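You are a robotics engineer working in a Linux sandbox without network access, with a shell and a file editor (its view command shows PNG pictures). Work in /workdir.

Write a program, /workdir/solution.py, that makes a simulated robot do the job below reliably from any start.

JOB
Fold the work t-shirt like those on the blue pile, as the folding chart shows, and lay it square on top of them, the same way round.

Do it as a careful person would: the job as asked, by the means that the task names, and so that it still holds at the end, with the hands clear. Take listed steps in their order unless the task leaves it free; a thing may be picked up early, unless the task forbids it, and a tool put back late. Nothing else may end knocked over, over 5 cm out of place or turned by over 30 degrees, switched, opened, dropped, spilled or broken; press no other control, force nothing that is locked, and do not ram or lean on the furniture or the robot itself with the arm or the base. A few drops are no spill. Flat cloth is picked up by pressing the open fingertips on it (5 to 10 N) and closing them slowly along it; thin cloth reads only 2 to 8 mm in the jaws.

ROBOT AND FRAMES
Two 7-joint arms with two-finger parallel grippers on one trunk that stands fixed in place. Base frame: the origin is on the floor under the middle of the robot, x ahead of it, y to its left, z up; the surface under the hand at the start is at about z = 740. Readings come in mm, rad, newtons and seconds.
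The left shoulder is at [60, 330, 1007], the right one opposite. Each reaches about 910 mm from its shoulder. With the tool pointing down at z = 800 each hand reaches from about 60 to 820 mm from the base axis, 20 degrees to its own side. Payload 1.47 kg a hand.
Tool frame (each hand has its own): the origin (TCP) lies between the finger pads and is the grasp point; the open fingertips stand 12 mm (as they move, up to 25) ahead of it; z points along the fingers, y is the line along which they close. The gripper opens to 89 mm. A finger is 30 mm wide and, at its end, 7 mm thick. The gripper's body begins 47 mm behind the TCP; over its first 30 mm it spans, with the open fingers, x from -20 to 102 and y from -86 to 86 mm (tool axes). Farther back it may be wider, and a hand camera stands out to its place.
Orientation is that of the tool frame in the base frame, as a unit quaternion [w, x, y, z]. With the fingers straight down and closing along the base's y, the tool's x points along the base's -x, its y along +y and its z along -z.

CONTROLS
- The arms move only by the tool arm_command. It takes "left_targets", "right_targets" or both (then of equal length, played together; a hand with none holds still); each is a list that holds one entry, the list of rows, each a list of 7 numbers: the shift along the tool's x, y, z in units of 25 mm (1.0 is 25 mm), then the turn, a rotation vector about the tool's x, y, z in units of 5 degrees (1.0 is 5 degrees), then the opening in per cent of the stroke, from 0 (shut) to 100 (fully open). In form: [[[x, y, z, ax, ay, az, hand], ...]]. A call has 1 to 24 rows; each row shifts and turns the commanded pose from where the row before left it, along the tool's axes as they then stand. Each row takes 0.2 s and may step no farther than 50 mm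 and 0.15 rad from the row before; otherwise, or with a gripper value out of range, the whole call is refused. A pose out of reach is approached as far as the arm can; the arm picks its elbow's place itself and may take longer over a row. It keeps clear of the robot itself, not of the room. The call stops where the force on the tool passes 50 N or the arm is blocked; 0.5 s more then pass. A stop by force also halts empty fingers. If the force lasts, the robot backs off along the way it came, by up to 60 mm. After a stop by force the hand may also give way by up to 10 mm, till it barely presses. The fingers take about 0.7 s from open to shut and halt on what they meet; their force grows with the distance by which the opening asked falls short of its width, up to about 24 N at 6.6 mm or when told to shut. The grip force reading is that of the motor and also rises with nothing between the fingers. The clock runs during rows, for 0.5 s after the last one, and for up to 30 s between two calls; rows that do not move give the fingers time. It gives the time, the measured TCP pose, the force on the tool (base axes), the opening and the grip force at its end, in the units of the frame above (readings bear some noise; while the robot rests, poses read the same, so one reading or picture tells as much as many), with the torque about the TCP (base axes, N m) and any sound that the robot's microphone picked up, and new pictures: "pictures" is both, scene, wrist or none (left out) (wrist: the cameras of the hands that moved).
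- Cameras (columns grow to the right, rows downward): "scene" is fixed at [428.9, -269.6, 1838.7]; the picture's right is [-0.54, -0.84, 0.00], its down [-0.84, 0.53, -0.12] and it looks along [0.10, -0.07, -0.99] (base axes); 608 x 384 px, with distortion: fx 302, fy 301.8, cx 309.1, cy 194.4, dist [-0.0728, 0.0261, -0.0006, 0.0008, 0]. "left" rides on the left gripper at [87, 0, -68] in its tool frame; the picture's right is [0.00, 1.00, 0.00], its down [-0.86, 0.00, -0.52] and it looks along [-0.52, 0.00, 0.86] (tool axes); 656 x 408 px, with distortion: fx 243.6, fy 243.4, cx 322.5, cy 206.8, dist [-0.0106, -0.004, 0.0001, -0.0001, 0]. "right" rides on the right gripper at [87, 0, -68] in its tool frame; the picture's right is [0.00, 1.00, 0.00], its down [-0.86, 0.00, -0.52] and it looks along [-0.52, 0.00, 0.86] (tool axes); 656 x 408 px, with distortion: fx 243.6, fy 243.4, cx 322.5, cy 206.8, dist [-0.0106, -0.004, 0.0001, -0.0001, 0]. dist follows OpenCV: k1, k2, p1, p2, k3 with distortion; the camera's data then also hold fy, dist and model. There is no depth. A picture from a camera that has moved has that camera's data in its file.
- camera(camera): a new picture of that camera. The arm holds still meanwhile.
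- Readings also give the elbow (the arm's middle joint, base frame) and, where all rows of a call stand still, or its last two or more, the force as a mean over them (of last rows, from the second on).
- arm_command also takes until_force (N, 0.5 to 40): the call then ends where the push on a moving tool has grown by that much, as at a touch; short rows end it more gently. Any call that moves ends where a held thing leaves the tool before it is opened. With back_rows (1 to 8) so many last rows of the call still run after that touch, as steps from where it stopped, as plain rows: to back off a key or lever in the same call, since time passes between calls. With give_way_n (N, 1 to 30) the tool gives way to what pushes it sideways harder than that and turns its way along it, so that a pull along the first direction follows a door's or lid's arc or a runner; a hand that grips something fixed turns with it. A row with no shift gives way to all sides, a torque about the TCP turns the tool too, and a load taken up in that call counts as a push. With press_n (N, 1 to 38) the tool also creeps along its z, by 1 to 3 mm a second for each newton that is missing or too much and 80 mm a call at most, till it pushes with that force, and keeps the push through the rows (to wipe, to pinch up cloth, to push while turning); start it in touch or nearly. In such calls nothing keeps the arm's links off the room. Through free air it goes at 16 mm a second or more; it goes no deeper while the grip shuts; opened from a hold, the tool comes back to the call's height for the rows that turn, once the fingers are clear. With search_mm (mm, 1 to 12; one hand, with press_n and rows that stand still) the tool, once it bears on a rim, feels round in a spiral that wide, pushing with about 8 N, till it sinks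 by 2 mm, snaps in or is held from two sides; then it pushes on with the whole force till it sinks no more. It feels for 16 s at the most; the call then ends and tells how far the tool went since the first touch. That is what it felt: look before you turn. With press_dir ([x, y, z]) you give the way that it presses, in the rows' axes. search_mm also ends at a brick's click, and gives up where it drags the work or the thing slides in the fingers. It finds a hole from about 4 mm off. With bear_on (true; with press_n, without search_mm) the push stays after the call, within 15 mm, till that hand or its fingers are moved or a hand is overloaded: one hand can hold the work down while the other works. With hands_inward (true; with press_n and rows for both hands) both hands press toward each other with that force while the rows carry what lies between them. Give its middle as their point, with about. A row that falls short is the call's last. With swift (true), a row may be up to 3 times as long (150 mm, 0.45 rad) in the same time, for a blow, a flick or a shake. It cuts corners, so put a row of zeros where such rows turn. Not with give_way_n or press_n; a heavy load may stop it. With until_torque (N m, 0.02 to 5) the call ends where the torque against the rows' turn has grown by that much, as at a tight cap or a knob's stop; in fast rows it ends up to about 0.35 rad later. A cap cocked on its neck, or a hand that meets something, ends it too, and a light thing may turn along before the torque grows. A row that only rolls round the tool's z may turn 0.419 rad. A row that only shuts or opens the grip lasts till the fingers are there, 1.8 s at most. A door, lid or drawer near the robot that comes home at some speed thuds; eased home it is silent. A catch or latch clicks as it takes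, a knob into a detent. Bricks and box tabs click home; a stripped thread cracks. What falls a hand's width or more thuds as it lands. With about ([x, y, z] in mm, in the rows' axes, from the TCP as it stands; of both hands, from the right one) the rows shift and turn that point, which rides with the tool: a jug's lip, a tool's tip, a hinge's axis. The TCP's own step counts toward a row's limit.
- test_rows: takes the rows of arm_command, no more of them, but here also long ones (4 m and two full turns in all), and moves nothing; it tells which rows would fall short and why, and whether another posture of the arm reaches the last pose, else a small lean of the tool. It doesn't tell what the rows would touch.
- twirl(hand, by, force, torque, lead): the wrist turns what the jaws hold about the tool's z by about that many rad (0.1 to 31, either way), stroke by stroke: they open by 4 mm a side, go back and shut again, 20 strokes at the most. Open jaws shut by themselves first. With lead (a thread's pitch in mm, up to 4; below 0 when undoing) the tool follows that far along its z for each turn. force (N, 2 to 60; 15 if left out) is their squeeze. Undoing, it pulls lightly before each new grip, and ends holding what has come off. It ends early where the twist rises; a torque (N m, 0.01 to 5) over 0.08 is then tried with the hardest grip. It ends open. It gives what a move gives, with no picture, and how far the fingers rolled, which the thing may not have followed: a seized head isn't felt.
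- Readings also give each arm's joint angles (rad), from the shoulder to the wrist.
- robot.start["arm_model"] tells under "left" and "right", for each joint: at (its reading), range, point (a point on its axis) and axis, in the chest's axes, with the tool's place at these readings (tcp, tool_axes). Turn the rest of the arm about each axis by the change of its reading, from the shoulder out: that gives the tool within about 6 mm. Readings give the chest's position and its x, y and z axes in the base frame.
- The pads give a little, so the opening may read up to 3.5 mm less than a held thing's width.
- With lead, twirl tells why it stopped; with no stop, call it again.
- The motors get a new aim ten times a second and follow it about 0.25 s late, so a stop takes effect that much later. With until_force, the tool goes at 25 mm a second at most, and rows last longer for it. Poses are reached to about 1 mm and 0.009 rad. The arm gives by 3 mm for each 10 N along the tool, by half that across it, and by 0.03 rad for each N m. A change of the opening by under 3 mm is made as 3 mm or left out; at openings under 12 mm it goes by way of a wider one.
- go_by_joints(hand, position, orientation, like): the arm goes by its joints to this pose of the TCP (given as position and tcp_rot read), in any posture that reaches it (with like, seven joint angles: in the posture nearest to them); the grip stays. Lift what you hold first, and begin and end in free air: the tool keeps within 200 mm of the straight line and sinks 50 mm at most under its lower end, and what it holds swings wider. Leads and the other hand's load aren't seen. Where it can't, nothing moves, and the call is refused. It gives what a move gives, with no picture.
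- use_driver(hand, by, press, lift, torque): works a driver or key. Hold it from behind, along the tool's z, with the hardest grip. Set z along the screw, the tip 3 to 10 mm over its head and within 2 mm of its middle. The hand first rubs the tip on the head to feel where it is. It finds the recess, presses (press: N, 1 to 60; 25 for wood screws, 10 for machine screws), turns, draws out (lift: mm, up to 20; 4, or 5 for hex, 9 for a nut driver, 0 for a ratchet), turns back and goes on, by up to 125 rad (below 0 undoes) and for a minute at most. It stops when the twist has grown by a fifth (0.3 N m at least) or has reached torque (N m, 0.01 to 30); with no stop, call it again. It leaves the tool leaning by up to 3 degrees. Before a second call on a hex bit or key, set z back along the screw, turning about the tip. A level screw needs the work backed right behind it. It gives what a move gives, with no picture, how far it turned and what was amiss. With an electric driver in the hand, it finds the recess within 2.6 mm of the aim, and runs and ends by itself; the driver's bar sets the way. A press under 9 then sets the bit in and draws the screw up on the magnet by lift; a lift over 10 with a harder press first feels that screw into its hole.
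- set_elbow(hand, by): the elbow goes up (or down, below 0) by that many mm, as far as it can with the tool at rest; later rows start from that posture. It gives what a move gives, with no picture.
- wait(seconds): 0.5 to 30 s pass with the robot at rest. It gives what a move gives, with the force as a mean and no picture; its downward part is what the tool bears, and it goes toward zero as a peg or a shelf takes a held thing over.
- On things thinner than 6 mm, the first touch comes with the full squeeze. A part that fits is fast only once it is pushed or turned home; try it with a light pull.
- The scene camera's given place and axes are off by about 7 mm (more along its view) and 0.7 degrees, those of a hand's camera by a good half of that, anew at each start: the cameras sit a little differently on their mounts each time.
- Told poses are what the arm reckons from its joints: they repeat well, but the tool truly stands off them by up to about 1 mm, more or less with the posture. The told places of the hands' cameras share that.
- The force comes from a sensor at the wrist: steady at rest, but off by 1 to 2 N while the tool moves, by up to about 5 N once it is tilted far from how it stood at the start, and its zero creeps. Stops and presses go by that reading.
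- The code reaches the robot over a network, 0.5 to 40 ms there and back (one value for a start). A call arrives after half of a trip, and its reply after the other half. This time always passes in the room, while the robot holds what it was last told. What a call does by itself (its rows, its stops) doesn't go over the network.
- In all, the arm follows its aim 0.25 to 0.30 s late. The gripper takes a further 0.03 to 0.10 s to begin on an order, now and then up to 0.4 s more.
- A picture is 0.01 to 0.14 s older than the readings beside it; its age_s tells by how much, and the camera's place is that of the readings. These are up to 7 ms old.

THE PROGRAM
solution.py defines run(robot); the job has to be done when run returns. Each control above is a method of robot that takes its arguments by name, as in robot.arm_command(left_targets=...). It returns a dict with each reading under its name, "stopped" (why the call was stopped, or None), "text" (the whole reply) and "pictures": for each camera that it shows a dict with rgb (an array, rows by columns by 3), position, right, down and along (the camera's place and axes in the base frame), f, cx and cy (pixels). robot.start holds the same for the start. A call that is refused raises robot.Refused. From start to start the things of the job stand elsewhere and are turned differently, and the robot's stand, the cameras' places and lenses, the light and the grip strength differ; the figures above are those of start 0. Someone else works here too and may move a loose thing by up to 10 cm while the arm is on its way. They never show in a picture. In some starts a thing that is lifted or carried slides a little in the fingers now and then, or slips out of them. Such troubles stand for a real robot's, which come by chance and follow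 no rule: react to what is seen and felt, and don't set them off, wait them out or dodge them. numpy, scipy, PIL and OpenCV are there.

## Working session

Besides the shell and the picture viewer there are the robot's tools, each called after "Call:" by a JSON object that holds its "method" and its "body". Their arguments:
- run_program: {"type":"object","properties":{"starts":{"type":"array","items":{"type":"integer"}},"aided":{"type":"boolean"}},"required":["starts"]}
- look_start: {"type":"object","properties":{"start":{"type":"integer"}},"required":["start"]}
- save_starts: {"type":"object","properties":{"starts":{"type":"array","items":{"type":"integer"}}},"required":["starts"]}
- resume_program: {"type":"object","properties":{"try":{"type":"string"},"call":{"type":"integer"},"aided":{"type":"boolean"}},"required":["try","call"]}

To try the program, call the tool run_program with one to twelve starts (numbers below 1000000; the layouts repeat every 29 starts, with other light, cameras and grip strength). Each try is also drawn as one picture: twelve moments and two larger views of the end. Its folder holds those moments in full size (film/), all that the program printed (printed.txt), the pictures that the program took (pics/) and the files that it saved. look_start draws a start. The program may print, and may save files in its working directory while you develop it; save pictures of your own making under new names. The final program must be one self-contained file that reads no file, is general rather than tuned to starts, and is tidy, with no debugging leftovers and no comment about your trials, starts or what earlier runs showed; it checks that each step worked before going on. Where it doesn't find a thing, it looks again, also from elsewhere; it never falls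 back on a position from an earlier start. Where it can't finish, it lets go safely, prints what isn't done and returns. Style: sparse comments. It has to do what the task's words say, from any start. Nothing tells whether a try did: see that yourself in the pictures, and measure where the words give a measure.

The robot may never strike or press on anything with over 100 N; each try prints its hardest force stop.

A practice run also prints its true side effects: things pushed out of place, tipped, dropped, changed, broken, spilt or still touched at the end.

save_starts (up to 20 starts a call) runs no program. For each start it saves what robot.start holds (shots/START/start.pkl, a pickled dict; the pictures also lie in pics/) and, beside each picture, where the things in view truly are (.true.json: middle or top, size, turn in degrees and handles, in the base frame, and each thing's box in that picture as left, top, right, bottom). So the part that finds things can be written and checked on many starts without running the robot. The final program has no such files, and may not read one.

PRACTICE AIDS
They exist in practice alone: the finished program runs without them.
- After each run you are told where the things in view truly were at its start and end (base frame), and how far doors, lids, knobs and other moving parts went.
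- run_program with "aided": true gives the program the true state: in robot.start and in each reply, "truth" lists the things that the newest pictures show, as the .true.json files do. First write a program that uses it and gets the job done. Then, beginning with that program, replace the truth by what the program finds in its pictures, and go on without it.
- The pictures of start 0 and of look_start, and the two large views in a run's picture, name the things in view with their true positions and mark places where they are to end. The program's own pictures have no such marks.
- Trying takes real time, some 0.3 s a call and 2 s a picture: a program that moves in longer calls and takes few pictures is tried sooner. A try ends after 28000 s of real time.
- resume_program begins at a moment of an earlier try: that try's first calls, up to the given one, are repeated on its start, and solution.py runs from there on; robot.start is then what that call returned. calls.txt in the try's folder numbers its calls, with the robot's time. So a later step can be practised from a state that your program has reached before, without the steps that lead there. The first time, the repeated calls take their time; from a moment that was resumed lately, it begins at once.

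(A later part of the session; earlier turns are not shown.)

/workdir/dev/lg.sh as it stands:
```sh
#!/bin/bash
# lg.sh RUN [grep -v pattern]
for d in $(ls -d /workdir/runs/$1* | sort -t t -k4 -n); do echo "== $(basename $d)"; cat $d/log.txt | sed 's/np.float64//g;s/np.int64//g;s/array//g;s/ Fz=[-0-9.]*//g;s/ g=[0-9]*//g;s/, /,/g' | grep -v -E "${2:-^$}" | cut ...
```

Call:
{"method": "run_program", "body": {"starts": [1120,1121,1122,1123,1124,1125,1126,1127,1128,1129,1130,1131], "aided": true}}

```text
start 1120: the program ran to its end; ended at 272 s after 99 calls; force stops 0; side effects: none; picture: runs/038_start1120/film.png
truly, at the start (base frame, mm): work t-shirt middle [474.0, -65.0, 751.0], its own corners (two of the hem, then the upper outer ends) [[620.0, -20.0, 766.0], [357.0, 21.0, 790.0], [647.0, -327.0, 741.0], [295.0, 206.0, 741.0]], the middle of its top edge [629.0, 55.0, 742.0], 47% lying open; folded work t-shirt middle [479.0, -612.0, 789.0], turned -95.0 degrees; folded work t-shirt middle [496.0, -618.0, 769.0], turned -94.0 degrees; folded work t-shirt middle [489.0, -615.0, 749.0], turned -97.0 degrees
truly, at the end (base frame, mm): work t-shirt middle [459.0, -611.0, 812.0], its own corners (two of the hem, then the upper outer ends) [[625.0, -524.0, 806.0], [594.0, -726.0, 814.0], [542.0, -584.0, 804.0], [529.0, -619.0, 815.0]], the middle of its top edge [630.0, -633.0, 801.0], 29% lying open; folded work t-shirt middle [472.0, -605.0, 789.0], turned -96.0 degrees; folded work t-shirt middle [488.0, -611.0, 769.0], turned -95.0 degrees
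The shirt lies folded on the pile.

start 1121: the program ran to its end; ended at 266 s after 93 calls; force stops 0; side effects: none; picture: runs/038_start1121/film.png
truly, at the start (base frame, mm): work t-shirt middle [530.0, -23.0, 751.0], its own corners (two of the hem, then the upper outer ends) [[678.0, 18.0, 766.0], [416.0, 68.0, 790.0], [694.0, -290.0, 741.0], [361.0, 255.0, 741.0]], the middle of its top edge [689.0, 92.0, 742.0], 47% lying open; folded work t-shirt middle [528.0, -596.0, 789.0], turned -90.0 degrees; folded work t-shirt middle [544.0, -595.0, 769.0], turned -89.0 degrees; folded work t-shirt middle [539.0, -593.0, 749.0], turned -92.0 degrees
truly, at the end (base frame, mm): work t-shirt middle [516.0, -593.0, 812.0], its own corners (two of the hem, then the upper outer ends) [[641.0, -456.0, 813.0], [654.0, -639.0, 803.0], [635.0, -599.0, 805.0], [599.0, -568.0, 825.0]], the middle of its top edge [699.0, -593.0, 798.0], 29% lying open; folded work t-shirt middle [512.0, -592.0, 789.0], turned -91.0 degrees; folded work t-shirt middle [529.0, -589.0, 769.0], turned -90.0 degrees
The shirt lies folded on the pile.

start 1122: the program ran to its end; ended at 266 s after 94 calls; force stops 0; side effects: none; picture: runs/038_start1122/film.png
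truly, at the start (base frame, mm): work t-shirt middle [453.0, -121.0, 751.0], its own corners (two of the hem, then the upper outer ends) [[603.0, -91.0, 766.0], [346.0, -23.0, 790.0], [598.0, -399.0, 741.0], [303.0, 167.0, 741.0]], the middle of its top edge [620.0, -18.0, 742.0], 47% lying open; folded work t-shirt middle [435.0, -609.0, 789.0], turned -88.0 degrees
truly, at the end (base frame, mm): work t-shirt middle [425.0, -603.0, 811.0], its own corners (two of the hem, then the upper outer ends) [[562.0, -466.0, 800.0], [575.0, -649.0, 803.0], [508.0, -578.0, 809.0], [511.0, -603.0, 826.0]], the middle of its top edge [595.0, -611.0, 800.0], 30% lying open; folded work t-shirt middle [431.0, -604.0, 789.0], turned -88.0 degrees; folded work t-shirt middle [447.0, -598.0, 769.0], turned -87.0 degrees
The shirt lies folded on the pile.

start 1123: the program ran to its end; ended at 280 s after 95 calls; force stops 0; side effects: none; picture: runs/038_start1123/film.png
truly, at the start (base frame, mm): work t-shirt middle [460.0, -82.0, 751.0], its own corners (two of the hem, then the upper outer ends) [[612.0, -65.0, 766.0], [363.0, 25.0, 790.0], [580.0, -372.0, 741.0], [338.0, 219.0, 741.0]], the middle of its top edge [636.0, 6.0, 742.0], 47% lying open; folded work t-shirt middle [465.0, -642.0, 789.0], turned -96.0 degrees; folded work t-shirt middle [482.0, -650.0, 769.0], turned -95.0 degrees; folded work t-shirt middle [476.0, -646.0, 749.0], turned -98.0 degrees
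truly, at the end (base frame, mm): work t-shirt middle [440.0, -634.0, 812.0], its own corners (two of the hem, then the upper outer ends) [[600.0, -568.0, 803.0], [564.0, -734.0, 804.0], [522.0, -654.0, 805.0], [515.0, -617.0, 804.0]], the middle of its top edge [626.0, -657.0, 799.0], 30% lying open; folded work t-shirt middle [438.0, -637.0, 789.0], turned -97.0 degrees; folded work t-shirt middle [454.0, -643.0, 769.0], turned -97.0 degrees
The shirt lies folded on the pile.

start 1124: the program ran to its end; ended at 271 s after 101 calls; force stops 0; side effects: none; picture: runs/038_start1124/film.png
truly, at the start (base frame, mm): work t-shirt middle [447.0, -110.0, 751.0], its own corners (two of the hem, then the upper outer ends) [[600.0, -95.0, 766.0], [351.0, -1.0, 790.0], [562.0, -402.0, 741.0], [329.0, 193.0, 741.0]], the middle of its top edge [624.0, -25.0, 742.0], 47% lying open; folded work t-shirt middle [448.0, -668.0, 789.0], turned -96.0 degrees; folded work t-shirt middle [464.0, -675.0, 769.0], turned -95.0 degrees
truly, at the end (base frame, mm): work t-shirt middle [448.0, -663.0, 811.0], its own corners (two of the hem, then the upper outer ends) [[597.0, -539.0, 803.0], [596.0, -790.0, 804.0], [547.0, -668.0, 810.0], [531.0, -648.0, 825.0]], the middle of its top edge [622.0, -671.0, 800.0], 30% lying open; folded work t-shirt middle [451.0, -665.0, 789.0], turned -96.0 degrees; folded work t-shirt middle [468.0, -671.0, 769.0], turned -95.0 degrees
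The shirt lies folded on the pile.

start 1125: the program ran to its end; ended at 263 s after 95 calls; force stops 0; side effects: none; picture: runs/038_start1125/film.png
truly, at the start (base frame, mm): work t-shirt middle [476.0, 64.0, 751.0], its own corners (two of the hem, then the upper outer ends) [[629.0, 57.0, 766.0], [396.0, 185.0, 790.0], [550.0, -241.0, 741.0], [400.0, 380.0, 741.0]], the middle of its top edge [663.0, 124.0, 742.0], 47% lying open
truly, at the end (base frame, mm): work t-shirt middle [435.0, -504.0, 813.0], its own corners (two of the hem, then the upper outer ends) [[545.0, -368.0, 789.0], [535.0, -602.0, 812.0], [537.0, -517.0, 807.0], [531.0, -498.0, 817.0]], the middle of its top edge [624.0, -524.0, 800.0], 31% lying open; folded work t-shirt middle [439.0, -507.0, 789.0], turned -100.0 degrees; folded work t-shirt middle [455.0, -516.0, 769.0], turned -99.0 degrees
The shirt lies folded on the pile.

start 1126: the program ran to its end; ended at 253 s after 89 calls; force stops 0; side effects: none; picture: runs/038_start1126/film.png
truly, at the start (base frame, mm): work t-shirt middle [474.0, -70.0, 751.0], its own corners (two of the hem, then the upper outer ends) [[626.0, -52.0, 766.0], [375.0, 36.0, 790.0], [597.0, -359.0, 741.0], [347.0, 229.0, 741.0]], the middle of its top edge [649.0, 20.0, 742.0], 47% lying open; folded work t-shirt middle [453.0, -651.0, 789.0], turned -96.0 degrees; folded work t-shirt middle [469.0, -659.0, 769.0], turned -95.0 degrees; folded work t-shirt middle [463.0, -656.0, 749.0], turned -97.0 degrees
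truly, at the end (base frame, mm): work t-shirt middle [443.0, -642.0, 812.0], its own corners (two of the hem, then the upper outer ends) [[618.0, -554.0, 806.0], [596.0, -743.0, 805.0], [515.0, -632.0, 803.0], [525.0, -643.0, 822.0]], the middle of its top edge [604.0, -676.0, 803.0], 29% lying open; folded work t-shirt middle [457.0, -644.0, 789.0], turned -97.0 degrees; folded work t-shirt middle [473.0, -652.0, 769.0], turned -96.0 degrees
The shirt lies folded on the pile.

start 1127: the program ran to its end; ended at 268 s after 94 calls; force stops 0; side effects: none; picture: runs/038_start1127/film.png
truly, at the start (base frame, mm): work t-shirt middle [415.0, -47.0, 751.0], its own corners (two of the hem, then the upper outer ends) [[569.0, -42.0, 766.0], [326.0, 66.0, 790.0], [514.0, -345.0, 741.0], [314.0, 261.0, 741.0]], the middle of its top edge [597.0, 27.0, 742.0], 47% lying open; folded work t-shirt middle [449.0, -582.0, 789.0], turned -92.0 degrees; folded work t-shirt middle [466.0, -583.0, 769.0], turned -90.0 degrees; folded work t-shirt middle [460.0, -581.0, 749.0], turned -93.0 degrees
truly, at the end (base frame, mm): work t-shirt middle [446.0, -576.0, 814.0], its own corners (two of the hem, then the upper outer ends) [[582.0, -493.0, 805.0], [555.0, -651.0, 805.0], [537.0, -596.0, 812.0], [527.0, -570.0, 817.0]], the middle of its top edge [631.0, -569.0, 801.0], 29% lying open; folded work t-shirt middle [446.0, -577.0, 789.0], turned -92.0 degrees; folded work t-shirt middle [464.0, -579.0, 769.0], turned -91.0 degrees
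The shirt lies folded on the pile.

start 1128: the program ran to its end; ended at 265 s after 97 calls; force stops 0; side effects: none; picture: runs/038_start1128/film.png
truly, at the start (base frame, mm): work t-shirt middle [445.0, 27.0, 751.0], its own corners (two of the hem, then the upper outer ends) [[596.0, 52.0, 766.0], [341.0, 128.0, 790.0], [582.0, -256.0, 741.0], [304.0, 319.0, 741.0]], the middle of its top edge [615.0, 125.0, 742.0], 47% lying open; folded work t-shirt middle [422.0, -459.0, 789.0], turned -88.0 degrees
truly, at the end (base frame, mm): work t-shirt middle [410.0, -447.0, 814.0], its own corners (two of the hem, then the upper outer ends) [[577.0, -363.0, 800.0], [491.0, -529.0, 811.0], [478.0, -418.0, 811.0], [484.0, -475.0, 818.0]], the middle of its top edge [604.0, -453.0, 796.0], 29% lying open; folded work t-shirt middle [412.0, -452.0, 789.0], turned -88.0 degrees; folded work t-shirt middle [428.0, -447.0, 769.0], turned -87.0 degrees
The shirt lies folded on the pile.

start 1129: the program ran to its end; ended at 269 s after 93 calls; force stops 0; side effects: none; picture: runs/038_start1129/film.png
truly, at the start (base frame, mm): work t-shirt middle [527.0, -84.0, 751.0], its own corners (two of the hem, then the upper outer ends) [[677.0, -54.0, 766.0], [420.0, 14.0, 790.0], [672.0, -362.0, 741.0], [378.0, 204.0, 741.0]], the middle of its top edge [694.0, 19.0, 742.0], 47% lying open; folded work t-shirt middle [473.0, -619.0, 789.0], turned -94.0 degrees; folded work t-shirt middle [491.0, -623.0, 769.0], turned -93.0 degrees; folded work t-shirt middle [484.0, -621.0, 749.0], turned -95.0 degrees
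truly, at the end (base frame, mm): work t-shirt middle [464.0, -608.0, 811.0], its own corners (two of the hem, then the upper outer ends) [[621.0, -524.0, 806.0], [612.0, -713.0, 809.0], [548.0, -619.0, 806.0], [553.0, -603.0, 824.0]], the middle of its top edge [637.0, -623.0, 801.0], 30% lying open; folded work t-shirt middle [463.0, -614.0, 789.0], turned -95.0 degrees; folded work t-shirt middle [480.0, -617.0, 769.0], turned -94.0 degrees
The shirt lies folded on the pile.

start 1130: the program ran to its end; ended at 276 s after 98 calls; force stops 1, the hardest at 50 N; side effects: none; picture: runs/038_start1130/film.png
truly, at the start (base frame, mm): work t-shirt middle [433.0, -54.0, 751.0], its own corners (two of the hem, then the upper outer ends) [[581.0, -17.0, 766.0], [322.0, 39.0, 790.0], [590.0, -326.0, 741.0], [271.0, 228.0, 741.0]], the middle of its top edge [595.0, 56.0, 742.0], 47% lying open; folded work t-shirt middle [438.0, -655.0, 789.0], turned -81.0 degrees; folded work t-shirt middle [452.0, -650.0, 769.0], turned -80.0 degrees; folded work t-shirt middle [446.0, -642.0, 749.0], turned -83.0 degrees
truly, at the end (base frame, mm): work t-shirt middle [436.0, -645.0, 813.0], its own corners (two of the hem, then the upper outer ends) [[558.0, -486.0, 803.0], [585.0, -685.0, 800.0], [502.0, -659.0, 807.0], [493.0, -630.0, 817.0]], the middle of its top edge [616.0, -621.0, 801.0], 29% lying open; folded work t-shirt middle [437.0, -651.0, 789.0], turned -80.0 degrees; folded work t-shirt middle [452.0, -645.0, 769.0], turned -79.0 degrees
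Trying again: a move was stopped: stopped in row 24 (right hand): the force on the tool passed its limit at 50 N (the readings are from after the stop); the commanded pose is now the measured one.
The shirt lies folded on the pile.

start 1131: the program ran to its end; ended at 202 s after 100 calls; force stops 0; side effects: none; picture: runs/038_start1131/film.png
truly, at the start (base frame, mm): work t-shirt middle [579.0, -48.0, 751.0], its own corners (two of the hem, then the upper outer ends) [[728.0, -13.0, 766.0], [469.0, 47.0, 790.0], [733.0, -321.0, 741.0], [420.0, 236.0, 741.0]], the middle of its top edge [742.0, 61.0, 742.0], 47% lying open; folded work t-shirt middle [526.0, -617.0, 789.0], turned -86.0 degrees; folded work t-shirt middle [541.0, -611.0, 769.0], turned -85.0 degrees; folded work t-shirt middle [535.0, -609.0, 749.0], turned -88.0 degrees
truly, at the end (base frame, mm): work t-shirt middle [562.0, 207.0, 752.0], its own corners (two of the hem, then the upper outer ends) [[623.0, 324.0, 751.0], [538.0, 352.0, 744.0], [606.0, 224.0, 749.0], [510.0, 275.0, 751.0]], the middle of its top edge [554.0, 390.0, 743.0], 28% lying open; folded work t-shirt middle [526.0, -617.0, 789.0], turned -86.0 degrees; folded work t-shirt middle [541.0, -611.0, 769.0], turned -85.0 degrees
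Trying again: an arm cannot get where it should.
Trying again: an arm cannot get where it should.
Stopped: an arm cannot get where it should. Not done: bring the pile within reach; turn the shirt over onto the pile.
```

```bash
cd /workdir/dev; W=190 ./lg.sh 038 "^--|^pinch|^grip|^refit|^lack|true|^pile" | head -150; cat fin.py; python3 fin.py 038 end
```

```text
== 038_start1120
variant    {'HEM_TO': 150}
centre [575. 583.] 87.4 [[143,-132],[135,-135],[136,-140],[132,-130],[127,-126]] [660,672,673]
centre [581. 456.] 85.7 [[136,-133],[136,-134],[140,-142]] [350,360,355]
centre [581. 457.] 85.9 [[135,-133],[136,-134],[141,-141]] [351,362,356]
on pile  t=245 real=1754 l w=88.8 miss=1.1 | r w=88.8 miss=0.6 [[627,-73,806],[601,-276,814],[545,-136,804],[533,-171,816]] [634,-183,801] 837.0
   T {"tag": "on pile","shirt": {"name": "work t-shirt","centre": [463.0,-165.0,812.0],"corners": [[599.0,-334.0,805.0],[637.0,-39.0,815.0],[328.0,-6.0,811.0],[290.0,-283.0,819.0]],"top_z": 
   P {"tag": "on pile","position": [475.8,-148.8,1289.1]}
end      t=270 real=1876 l w=88.8 miss=1.1 | r w=88.8 miss=0.9 [[625,-524,806],[594,-726,814],[542,-584,804],[529,-619,815]] [630,-633,801] 837.0
   T {"tag": "end","shirt": {"name": "work t-shirt","centre": [459.0,-611.0,812.0],"corners": [[592.0,-784.0,805.0],[637.0,-490.0,815.0],[329.0,-448.0,811.0],[284.0,-724.0,819.0]],"top_z": 8
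   P {"tag": "end","position": [464.3,-591.1,1279.6]}
end      t=272 real=1880 l w=88.8 miss=1.1 | r w=88.8 miss=0.8 [[625,-524,806],[594,-726,814],[542,-584,804],[529,-619,815]] [630,-633,801] 837.0
   T {"tag": "end","shirt": {"name": "work t-shirt","centre": [459.0,-611.0,812.0],"corners": [[592.0,-784.0,805.0],[637.0,-490.0,815.0],[329.0,-448.0,811.0],[284.0,-724.0,819.0]],"top_z": 8
   P {"tag": "end","position": [459.1,-588.8,1281.5]}
== 038_start1121
variant    {}
centre [565. 529.] 91.7 [[132,-134],[138,-138],[140,-136],[134,-134],[124,-122]] [677,672,668]
centre [562. 399.] 87.5 [[130,-129],[130,-131],[135,-139]] [360,362,353]
centre [562. 398.] 87.8 [[130,-130],[131,-131],[136,-140]] [358,362,352]
on pile  t=241 real=1719 l w=88.8 miss=1.1 | r w=88.8 miss=1.0 [[633,-80,814],[652,-263,803],[631,-223,805],[595,-193,825]] [697,-216,797] 838.0
   T {"tag": "on pile","shirt": {"name": "work t-shirt","centre": [512.0,-221.0,812.0],"corners": [[356.0,-362.0,820.0],[682.0,-352.0,813.0],[676.0,-89.0,805.0],[346.0,-88.0,809.0]],"top_z":
   P {"tag": "on pile","position": [508.4,-211.1,1289.0]}
end      t=264 real=1843 l w=88.8 miss=0.8 | r w=88.8 miss=1.8 [[641,-456,813],[654,-639,803],[635,-599,805],[599,-568,825]] [699,-593,798] 838.0
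   T {"tag": "end","shirt": {"name": "work t-shirt","centre": [516.0,-593.0,812.0],"corners": [[358.0,-732.0,821.0],[683.0,-729.0,813.0],[684.0,-466.0,805.0],[354.0,-456.0,809.0]],"top_z": 8
   P {"tag": "end","position": [507.6,-574.5,1276.3]}
end      t=266 real=1846 l w=88.8 miss=0.9 | r w=88.8 miss=0.6 [[641,-456,813],[654,-639,803],[635,-599,805],[599,-568,825]] [699,-593,798] 838.0
   T {"tag": "end","shirt": {"name": "work t-shirt","centre": [516.0,-593.0,812.0],"corners": [[358.0,-732.0,821.0],[683.0,-729.0,813.0],[684.0,-466.0,805.0],[354.0,-456.0,809.0]],"top_z": 8
   P {"tag": "end","position": [507.0,-570.9,1276.0]}
== 038_start1122
variant    {'DRAG_IN': 25}
centre [564. 514.] 86.9 [[133,-139],[138,-138],[141,-139],[133,-131],[122,-128]] [674,674,672]
centre [554. 385.] 83.5 [[132,-135],[138,-136],[138,-140]] [350,358,347]
centre [555. 384.] 83.5 [[132,-135],[138,-135],[138,-139]] [352,358,347]
on pile  t=241 real=1744 l w=88.8 miss=1.3 | r w=88.8 miss=0.5 [[587,-91,800],[600,-273,803],[533,-203,809],[536,-227,826]] [620,-235,800] 837.0
   T {"tag": "on pile","shirt": {"name": "work t-shirt","centre": [450.0,-228.0,812.0],"corners": [[293.0,-368.0,815.0],[599.0,-386.0,802.0],[594.0,-72.0,813.0],[288.0,-101.0,814.0]],"top_z"
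   P {"tag": "on pile","position": [458.0,-219.5,1289.0]}
end      t=264 real=1869 l w=88.8 miss=1.3 | r w=88.8 miss=1.5 [[562,-466,800],[575,-649,803],[508,-578,809],[511,-603,826]] [595,-611,800] 839.0
   T {"tag": "end","shirt": {"name": "work t-shirt","centre": [425.0,-603.0,811.0],"corners": [[267.0,-741.0,815.0],[573.0,-762.0,802.0],[570.0,-448.0,812.0],[265.0,-472.0,816.0]],"top_z": 8
   P {"tag": "end","position": [428.2,-592.8,1283.6]}
end      t=266 real=1871 l w=88.8 miss=1.2 | r w=88.8 miss=0.4 [[562,-466,800],[575,-649,803],[508,-578,809],[511,-603,826]] [595,-611,800] 839.0
   T {"tag": "end","shirt": {"name": "work t-shirt","centre": [425.0,-603.0,811.0],"corners": [[267.0,-741.0,815.0],[573.0,-762.0,802.0],[570.0,-448.0,812.0],[265.0,-472.0,816.0]],"top_z": 8
   P {"tag": "end","position": [426.9,-593.5,1284.1]}
== 038_start1123
variant    {'DRAG_IN': 25}
centre [575. 517.] 84.5 [[140,-140],[138,-140],[143,-136],[135,-129],[118,-139]] [675,675,676]
centre [571. 388.] 80.8 [[143,-139],[134,-141],[142,-143]] [356,364,356]
centre [570. 389.] 80.9 [[142,-139],[134,-141],[143,-141]] [356,366,357]
on pile  t=254 real=1755 l w=88.4 miss=1.5 | r w=88.7 miss=0.5 [[635,-152,803],[604,-319,804],[561,-240,805],[552,-203,804]] [666,-239,798] 837.0
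   T {"tag": "on pile","shirt": {"name": "work t-shirt","centre": [478.0,-223.0,813.0],"corners": [[634.0,-383.0,793.0],[663.0,-108.0,791.0],[336.0,-71.0,819.0],[306.0,-342.0,806.0]],"top_z"
   P {"tag": "on pile","position": [474.5,-214.9,1289.3]}
end      t=279 real=1870 l w=88.4 miss=0.5 | r w=88.7 miss=1.1 [[600,-568,803],[564,-734,804],[522,-654,805],[515,-617,804]] [626,-657,799] 837.0
   T {"tag": "end","shirt": {"name": "work t-shirt","centre": [440.0,-634.0,812.0],"corners": [[592.0,-798.0,792.0],[629.0,-526.0,790.0],[304.0,-477.0,820.0],[266.0,-750.0,806.0]],"top_z": 8
   P {"tag": "end","position": [449.7,-618.2,1275.9]}
end      t=280 real=1872 l w=88.4 miss=0.6 | r w=88.7 miss=1.3 [[600,-568,803],[564,-734,804],[522,-654,805],[515,-617,804]] [626,-657,799] 837.0
   T {"tag": "end","shirt": {"name": "work t-shirt","centre": [440.0,-634.0,812.0],"corners": [[592.0,-798.0,792.0],[629.0,-526.0,790.0],[304.0,-477.0,820.0],[266.0,-750.0,806.0]],"top_z": 8
   P {"tag": "end","position": [438.5,-616.8,1276.9]}
== 038_start1124
variant    {}
centre [568. 512.] 86.1 [[144,-142],[141,-141],[142,-143],[142,-138],[123,-136]] [676,672,663]
centre [557. 384.] 84.8 [[142,-143],[141,-140],[141,-142]] [351,356,345]
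centre [557. 384.] 84.9 [[142,-143],[141,-140],[141,-142]] [354,356,345]
on pile  t=245 real=1715 l w=88.9 miss=1.3 | r w=88.9 miss=0.4 [[613,-102,803],[618,-353,805],[566,-233,810],[549,-213,825]] [642,-233,800] 834.0
   T {"tag": "on pile","shirt": {"name": "work t-shirt","centre": [467.0,-229.0,811.0],"corners": [[326.0,-353.0,814.0],[619.0,-386.0,801.0],[621.0,-89.0,812.0],[311.0,-78.0,813.0]],"top_z":
   P {"tag": "on pile","position": [472.7,-222.6,1289.4]}
end      t=270 real=1871 l w=88.9 miss=0.7 | r w=88.9 miss=1.0 [[597,-539,803],[596,-790,804],[547,-668,810],[531,-648,825]] [622,-671,800] 834.0
   T {"tag": "end","shirt": {"name": "work t-shirt","centre": [448.0,-663.0,811.0],"corners": [[596.0,-823.0,800.0],[605.0,-526.0,811.0],[297.0,-507.0,813.0],[303.0,-783.0,815.0]],"top_z": 8
   P {"tag": "end","position": [434.2,-642.2,1274.3]}
end      t=271 real=1873 l w=88.9 miss=0.6 | r w=88.9 miss=1.0 [[597,-539,803],[596,-790,804],[547,-668,810],[531,-648,825]] [622,-671,800] 834.0
   T {"tag": "end","shirt": {"name": "work t-shirt","centre": [448.0,-663.0,811.0],"corners": [[596.0,-823.0,800.0],[605.0,-526.0,811.0],[297.0,-507.0,813.0],[303.0,-783.0,815.0]],"top_z": 8
   P {"tag": "end","position": [445.7,-639.2,1273.2]}
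== 038_start1125
variant    {'HEM_TO': 150}
centre [564. 513.] 86.1 [[138,-140],[141,-139],[140,-141],[134,-131],[121,-133]] [672,671,676]
centre [556. 391.] 84.6 [[136,-138],[138,-136],[142,-142]] [370,376,367]
centre [556. 391.] 84.6 [[137,-138],[139,-136],[141,-142]] [370,376,366]
on pile  t=239 real=1633 l w=89.0 miss=1.8 | r w=88.3 miss=0.5 [[572,-79,790],[567,-318,812],[568,-232,807],[562,-212,817]] [654,-235,800] 840.0
   T {"tag": "on pile","shirt": {"name": "work t-shirt","centre": [465.0,-220.0,813.0],"corners": [[623.0,-372.0,819.0],[647.0,-90.0,797.0],[323.0,-64.0,816.0],[294.0,-342.0,820.0]],"top_z":
   P {"tag": "on pile","position": [468.8,-216.3,1289.3]}
end      t=262 real=1756 l w=89.0 miss=0.3 | r w=88.3 miss=0.5 [[545,-368,789],[535,-602,812],[537,-517,807],[531,-498,817]] [624,-524,800] 841.0
   T {"tag": "end","shirt": {"name": "work t-shirt","centre": [435.0,-504.0,813.0],"corners": [[589.0,-658.0,818.0],[618.0,-378.0,794.0],[296.0,-344.0,817.0],[261.0,-622.0,820.0]],"top_z": 8
   P {"tag": "end","position": [440.3,-504.5,1289.6]}
end      t=263 real=1758 l w=89.0 miss=0.4 | r w=88.3 miss=0.6 [[545,-368,789],[535,-602,812],[537,-517,807],[531,-498,817]] [624,-524,800] 841.0
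   T {"tag": "end","shirt": {"name": "work t-shirt","centre": [435.0,-504.0,813.0],"corners": [[589.0,-658.0,818.0],[618.0,-378.0,794.0],[296.0,-344.0,817.0],[261.0,-622.0,820.0]],"top_z": 8
   P {"tag": "end","position": [448.2,-490.9,1289.3]}
== 038_start1126
variant    {'HEM_TO': 150}
centre [571. 509.] 84.8 [[139,-143],[139,-139],[138,-134],[132,-131],[119,-133]] [667,670,675]
centre [566. 382.] 83.2 [[138,-144],[139,-139],[140,-141]] [350,358,346]
centre [568. 382.] 82.9 [[139,-142],[140,-138],[140,-141]] [352,358,346]
on pile  t=228 real=1714 l w=88.3 miss=1.8 | r w=88.8 miss=1.2 [[633,-138,806],[616,-328,805],[532,-219,803],[543,-231,822]] [623,-261,803] 839.0
   T {"tag": "on pile","shirt": {"name": "work t-shirt","centre": [460.0,-231.0,812.0],"corners": [[593.0,-405.0,820.0],[632.0,-104.0,808.0],[326.0,-72.0,813.0],[288.0,-348.0,816.0]],"top_z"
   P {"tag": "on pile","position": [473.5,-221.9,1288.6]}
end      t=252 real=1841 l w=88.3 miss=0.8 | r w=88.8 miss=0.9 [[618,-554,806],[596,-743,805],[515,-632,803],[525,-643,822]] [604,-676,803] 839.0
   T {"tag": "end","shirt": {"name": "work t-shirt","centre": [443.0,-642.0,812.0],"corners": [[571.0,-818.0,818.0],[618.0,-519.0,807.0],[312.0,-479.0,813.0],[268.0,-754.0,816.0]],"top_z": 8
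   P {"tag": "end","position": [438.1,-626.5,1276.5]}
end      t=253 real=1844 l w=88.3 miss=0.8 | r w=88.8 miss=1.0 [[618,-554,806],[596,-743,805],[515,-632,803],[525,-643,822]] [604,-676,803] 839.0
   T {"tag": "end","shirt": {"name": "work t-shirt","centre": [443.0,-642.0,812.0],"corners": [[571.0,-818.0,818.0],[618.0,-519.0,807.0],[312.0,-479.0,813.0],[268.0,-754.0,816.0]],"top_z": 8
   P {"tag": "end","position": [436.5,-621.2,1276.8]}
== 038_start1127
variant    {}
centre [587. 512.] 83.7 [[134,-135],[133,-138],[141,-135],[138,-134],[128,-135]] [672,673,676]
centre [587. 379.] 80.7 [[138,-133],[134,-139],[138,-137]] [352,364,357]
centre [586. 379.] 81.0 [[137,-133],[133,-139],[140,-137]] [351,364,356]
on pile  t=243 real=1671 l w=88.8 miss=1.2 | r w=88.8 miss=0.6 [[598,-146,805],[576,-304,806],[556,-250,812],[545,-224,817]] [650,-220,800] 841.0
   T {"tag": "on pile","shirt": {"name": "work t-shirt","centre": [464.0,-231.0,814.0],"corners": [[310.0,-365.0,813.0],[644.0,-351.0,806.0],[639.0,-89.0,808.0],[307.0,-100.0,818.0]],"top_z"
   P {"tag": "on pile","position": [465.7,-225.1,1288.9]}
end      t=266 real=1814 l w=88.8 miss=0.6 | r w=88.8 miss=1.0 [[582,-493,805],[555,-651,805],[537,-596,812],[527,-570,817]] [631,-569,801] 841.0
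   T {"tag": "end","shirt": {"name": "work t-shirt","centre": [446.0,-576.0,814.0],"corners": [[289.0,-706.0,813.0],[622.0,-699.0,805.0],[624.0,-438.0,807.0],[292.0,-439.0,819.0]],"top_z": 8
   P {"tag": "end","position": [445.7,-569.8,1285.6]}
end      t=268 real=1816 l w=88.8 miss=0.5 | r w=88.8 miss=0.2 [[582,-493,805],[555,-651,805],[537,-596,812],[527,-570,817]] [631,-569,801] 841.0
   T {"tag": "end","shirt": {"name": "work t-shirt","centre": [446.0,-576.0,814.0],"corners": [[289.0,-706.0,813.0],[622.0,-699.0,805.0],[624.0,-438.0,807.0],[292.0,-439.0,819.0]],"top_z": 8
   P {"tag": "end","position": [454.7,-558.1,1286.4]}
== 038_start1128
variant    {'HEM_TO': 150}
centre [583. 518.] 83.9 [[145,-132],[130,-132],[132,-128],[135,-132],[129,-130]] [646,650,649]
centre [581. 404.] 79.1 [[143,-134],[137,-142],[135,-128]] [336,365,364]
centre [582. 404.] 78.8 [[145,-133],[137,-142],[133,-127]] [335,365,366]
on pile  t=241 real=1832 l w=88.8 miss=0.8 | r w=88.8 miss=0.6 [[617,-114,800],[535,-282,811],[520,-171,811],[527,-229,818]] [647,-204,795] 843.0
   T {"tag": "on pile","shirt": {"name": "work t-shirt","centre": [452.0,-202.0,814.0],"corners": [[290.0,-327.0,816.0],[617.0,-346.0,812.0],[624.0,-79.0,790.0],[325.0,-69.0,814.0]],"top_z":
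   P {"tag": "on pile","position": [455.0,-196.8,1289.5]}
end      t=264 real=1916 l w=88.8 miss=0.8 | r w=88.8 miss=1.6 [[577,-363,800],[491,-529,811],[478,-418,811],[484,-475,818]] [604,-453,796] 842.0
   T {"tag": "end","shirt": {"name": "work t-shirt","centre": [410.0,-447.0,814.0],"corners": [[245.0,-568.0,816.0],[571.0,-595.0,813.0],[584.0,-327.0,789.0],[286.0,-311.0,814.0]],"top_z": 8
   P {"tag": "end","position": [420.7,-446.7,1290.7]}
end      t=265 real=1919 l w=88.8 miss=0.9 | r w=88.8 miss=1.1 [[577,-363,800],[491,-529,811],[478,-418,811],[484,-475,818]] [604,-453,796] 842.0
   T {"tag": "end","shirt": {"name": "work t-shirt","centre": [410.0,-447.0,814.0],"corners": [[245.0,-568.0,816.0],[571.0,-595.0,813.0],[584.0,-327.0,789.0],[286.0,-311.0,814.0]],"top_z": 8
   P {"tag": "end","position": [426.0,-435.6,1289.4]}
== 038_start1129
variant    {}
centre [587. 524.] 83.5 [[137,-129],[133,-136],[136,-138],[132,-131],[127,-128]] [658,663,668]
centre [579. 397.] 81.5 [[133,-131],[138,-140],[142,-147]] [338,342,334]
centre [578. 398.] 82.1 [[132,-132],[139,-139],[142,-146]] [340,342,334]
on pile  t=244 real=1782 l w=88.8 miss=1.2 | r w=88.8 miss=0.7 [[629,-123,806],[625,-311,809],[559,-219,806],[563,-203,824]] [647,-221,800] 840.0
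   T {"tag": "on pile","shirt": {"name": "work t-shirt","centre": [474.0,-210.0,811.0],"corners": [[610.0,-381.0,805.0],[638.0,-74.0,815.0],[324.0,-63.0,813.0],[304.0,-338.0,817.0]],"top_z":
   P {"tag": "on pile","position": [472.5,-204.3,1289.4]}
end      t=268 real=1893 l w=88.8 miss=1.2 | r w=88.8 miss=0.7 [[621,-524,806],[612,-713,809],[548,-619,806],[553,-603,824]] [637,-623,801] 840.0
   T {"tag": "end","shirt": {"name": "work t-shirt","centre": [464.0,-608.0,811.0],"corners": [[595.0,-782.0,805.0],[631.0,-476.0,814.0],[318.0,-457.0,813.0],[291.0,-732.0,817.0]],"top_z": 8
   P {"tag": "end","position": [459.4,-595.8,1279.8]}
end      t=269 real=1896 l w=88.8 miss=1.1 | r w=88.8 miss=0.6 [[621,-524,806],[612,-713,809],[548,-619,806],[553,-603,824]] [637,-623,801] 840.0
   T {"tag": "end","shirt": {"name": "work t-shirt","centre": [464.0,-608.0,811.0],"corners": [[595.0,-782.0,805.0],[631.0,-476.0,814.0],[318.0,-457.0,813.0],[291.0,-732.0,817.0]],"top_z": 8
   P {"tag": "end","position": [459.7,-593.2,1280.3]}
== 038_start1130
variant    {}
centre [572. 510.] 85.8 [[142,-140],[142,-142],[136,-138],[132,-129],[126,-135]] [667,664,668]
centre [563. 384.] 83.1 [[138,-139],[141,-140],[142,-144]] [347,356,347]
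centre [564. 384.] 83.1 [[139,-139],[140,-140],[141,-143]] [348,356,347]
on pile  t=228 real=1571 l w=88.8 miss=1.0 | r w=88.8 miss=0.7 [[562,-71,806],[593,-263,800],[509,-240,807],[499,-212,817]] [622,-199,801] 844.0
   T {"tag": "on pile","shirt": {"name": "work t-shirt","centre": [442.0,-228.0,813.0],"corners": [[337.0,-402.0,819.0],[636.0,-323.0,810.0],[565.0,-53.0,818.0],[262.0,-131.0,806.0]],"top_z"
   P {"tag": "on pile","position": [445.2,-222.5,1289.6]}
  ! t=248.9 stopped in row 24 (right hand): the force on the tool passed its limit at 50 N (the readings are from after the stop); the commanded pose is now the measured one
   stop right [413.7,-445.9,759.7] [-0.5,-0.6,0.1] [0.08,-0.09,0.02] [-1.1,0.17,0.75,2.62,-0.65,0.39,-1.5] [131.1,-391.0,1289.0] [[ 414. -494.  757.]]
from off import *
import re
# fin.py RUN [tag]: packet on the pile, with the outline of the pile's top shirt as measured before
tag=sys.argv[2] if len(sys.argv)>2 else 'on pile'
ims=[];labs=[]
for d in dirs(sys.argv[1]):
    L=open(d+'/log.txt').read().replace('np.float64','').replace('array','').split('\n')
    Ps=[json.loads(l[5:]) for l in L if l.startswith('   P')]
    Ps=[p for p in Ps if p['tag']==tag]
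    if not Ps: continue
    pos=np.array(Ps[-1]['position'])
    g=[os.path.basename(p)[:3] for p in sorted(glob.glob(d+'/pics/*_right.json')) if length(np.array(json.load(open(p))['position'])-pos)<0.2][-1]
    k=next(i for i,l in enumerate(L) if l.startswith('-- turn_over'))
    piles=[l for l in L[:k] if l.startswith('pile')]
    v=[float(x) for x in re.findall(r'-?\d+\.?\d*',piles[-1] if tag=='on pile' else piles[1])]
    c=np.array(v[:2]); ang=v[2]
    T=[json.loads(l[5:]) for l in L if l.startswith('   T')]
    t=[x for x in T if x['tag']==tag][-1]
    if tag!='on pile' and t['pile']:
        top=max(t['pile'],key=lambda p:p['centre'][2])
        if top['centre'][2]>785: c=np.array(top['centre'][:2]); ang=top['yaw']+90
    P=Frame(c+178*unit(ang),ang)
    plan=Plan(views(d,[g]),float(os.environ.get('Z',815)))
    res=float(os.environ.get('RES',1.1))
    a,b=np.meshgrid(np.arange(200,-200,-res),np.arange(-50,420,res))
    uv=cells(P.origin+a[...,None]*P.left-b[...,None]*P.up).astype(np.float32)
    med=np.median(plan.rgb[plan.cloth].max(1))
    im=np.ascontiguousarray(np.clip(255*(cv2.remap(plan.rgb,uv,None,cv2.INTER_CUBIC).clip(0)*(160/med)/255)**0.9,0,255).astype(np.uint8)[...,::-1])
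    px=lambda a,b:(int((200-a)/res),int((b+50)/res))
    cv2.rectangle(im,px(143,-8),px(-143,364),(0,255,0),1)
    for p in t['shirt']['corners']: cv2.circle(im,px(*P.of(np.array(p[:2]))),3,(0,0,255),-1)
    for p in t['shirt']['own_corners']: cv2.circle(im,px(*P.of(np.array(p[:2]))),3,(0,255,255),1)
    cv2.circle(im,px(*P.of(np.array(t['shirt']['neck'][:2]))),3,(255,255,255),-1)
    print(os.path.basename(d),L[0][11:],'corners',[P.of(np.array(p[:2])).round().astype(int).tolist()+[int(p[2]-799)] for p in t['shirt']['corners']],'neck',P.of(np.array(t['shirt']['neck'][:2])).round(),'top',t['shirt']['top_z']-799)
    ims.append(im);labs.append(os.path.basename(d)[4:]+' top %d'%(t['shirt']['top_z']-799))
sheet(ims,int(os.environ.get('C',4)),'/workdir/v/a.png',labs)
038_start1120 {'HEM_TO': 150} corners [[-165, 40, 6], [132, 26, 16], [141, 337, 12], [-138, 353, 20]] neck [-11.  18.] top 38.0
038_start1121 {} corners [[-143, 330, 22], [-134, 5, 14], [129, 8, 6], [133, 338, 10]] neck [ 2. -9.] top 39.0
038_start1122 {'DRAG_IN': 25} corners [[-131, 347, 16], [-163, 42, 3], [151, 34, 13], [138, 339, 17]] neck [-13.  14.] top 40.0
038_start1123 {'DRAG_IN': 25} corners [[-141, 6, -7], [133, 2, -9], [142, 331, 21], [-133, 335, 7]] neck [  3. -11.] top 38.0
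038_start1124 {} corners [[-142, 17, 1], [154, 39, 12], [141, 348, 14], [-133, 313, 16]] neck [12.  7.] top 35.0
038_start1125 {'HEM_TO': 150} corners [[-123, 4, 19], [158, 24, -5], [136, 347, 18], [-144, 333, 21]] neck [15. -7.] top 42.0
038_start1126 {'HEM_TO': 150} corners [[-159, 44, 19], [144, 33, 8], [146, 342, 14], [-132, 352, 17]] neck [-14.  28.] top 40.0
038_start1127 {} corners [[-134, 330, 14], [-116, -2, 6], [145, 5, 8], [133, 337, 20]] neck [14. -7.] top 42.0
038_start1128 {'HEM_TO': 150} corners [[-110, 349, 17], [-148, 24, 14], [119, 2, -10], [145, 299, 15]] neck [ -8. -14.] top 43.0
038_start1129 {} corners [[-156, 32, 6], [152, 23, 15], [144, 336, 14], [-133, 339, 18]] neck [6. 4.] top 41.0
038_start1130 {} corners [[-143, 316, 21], [-126, 8, 11], [153, 22, 15], [140, 332, 9]] neck [-2. -3.] top 46.0
```

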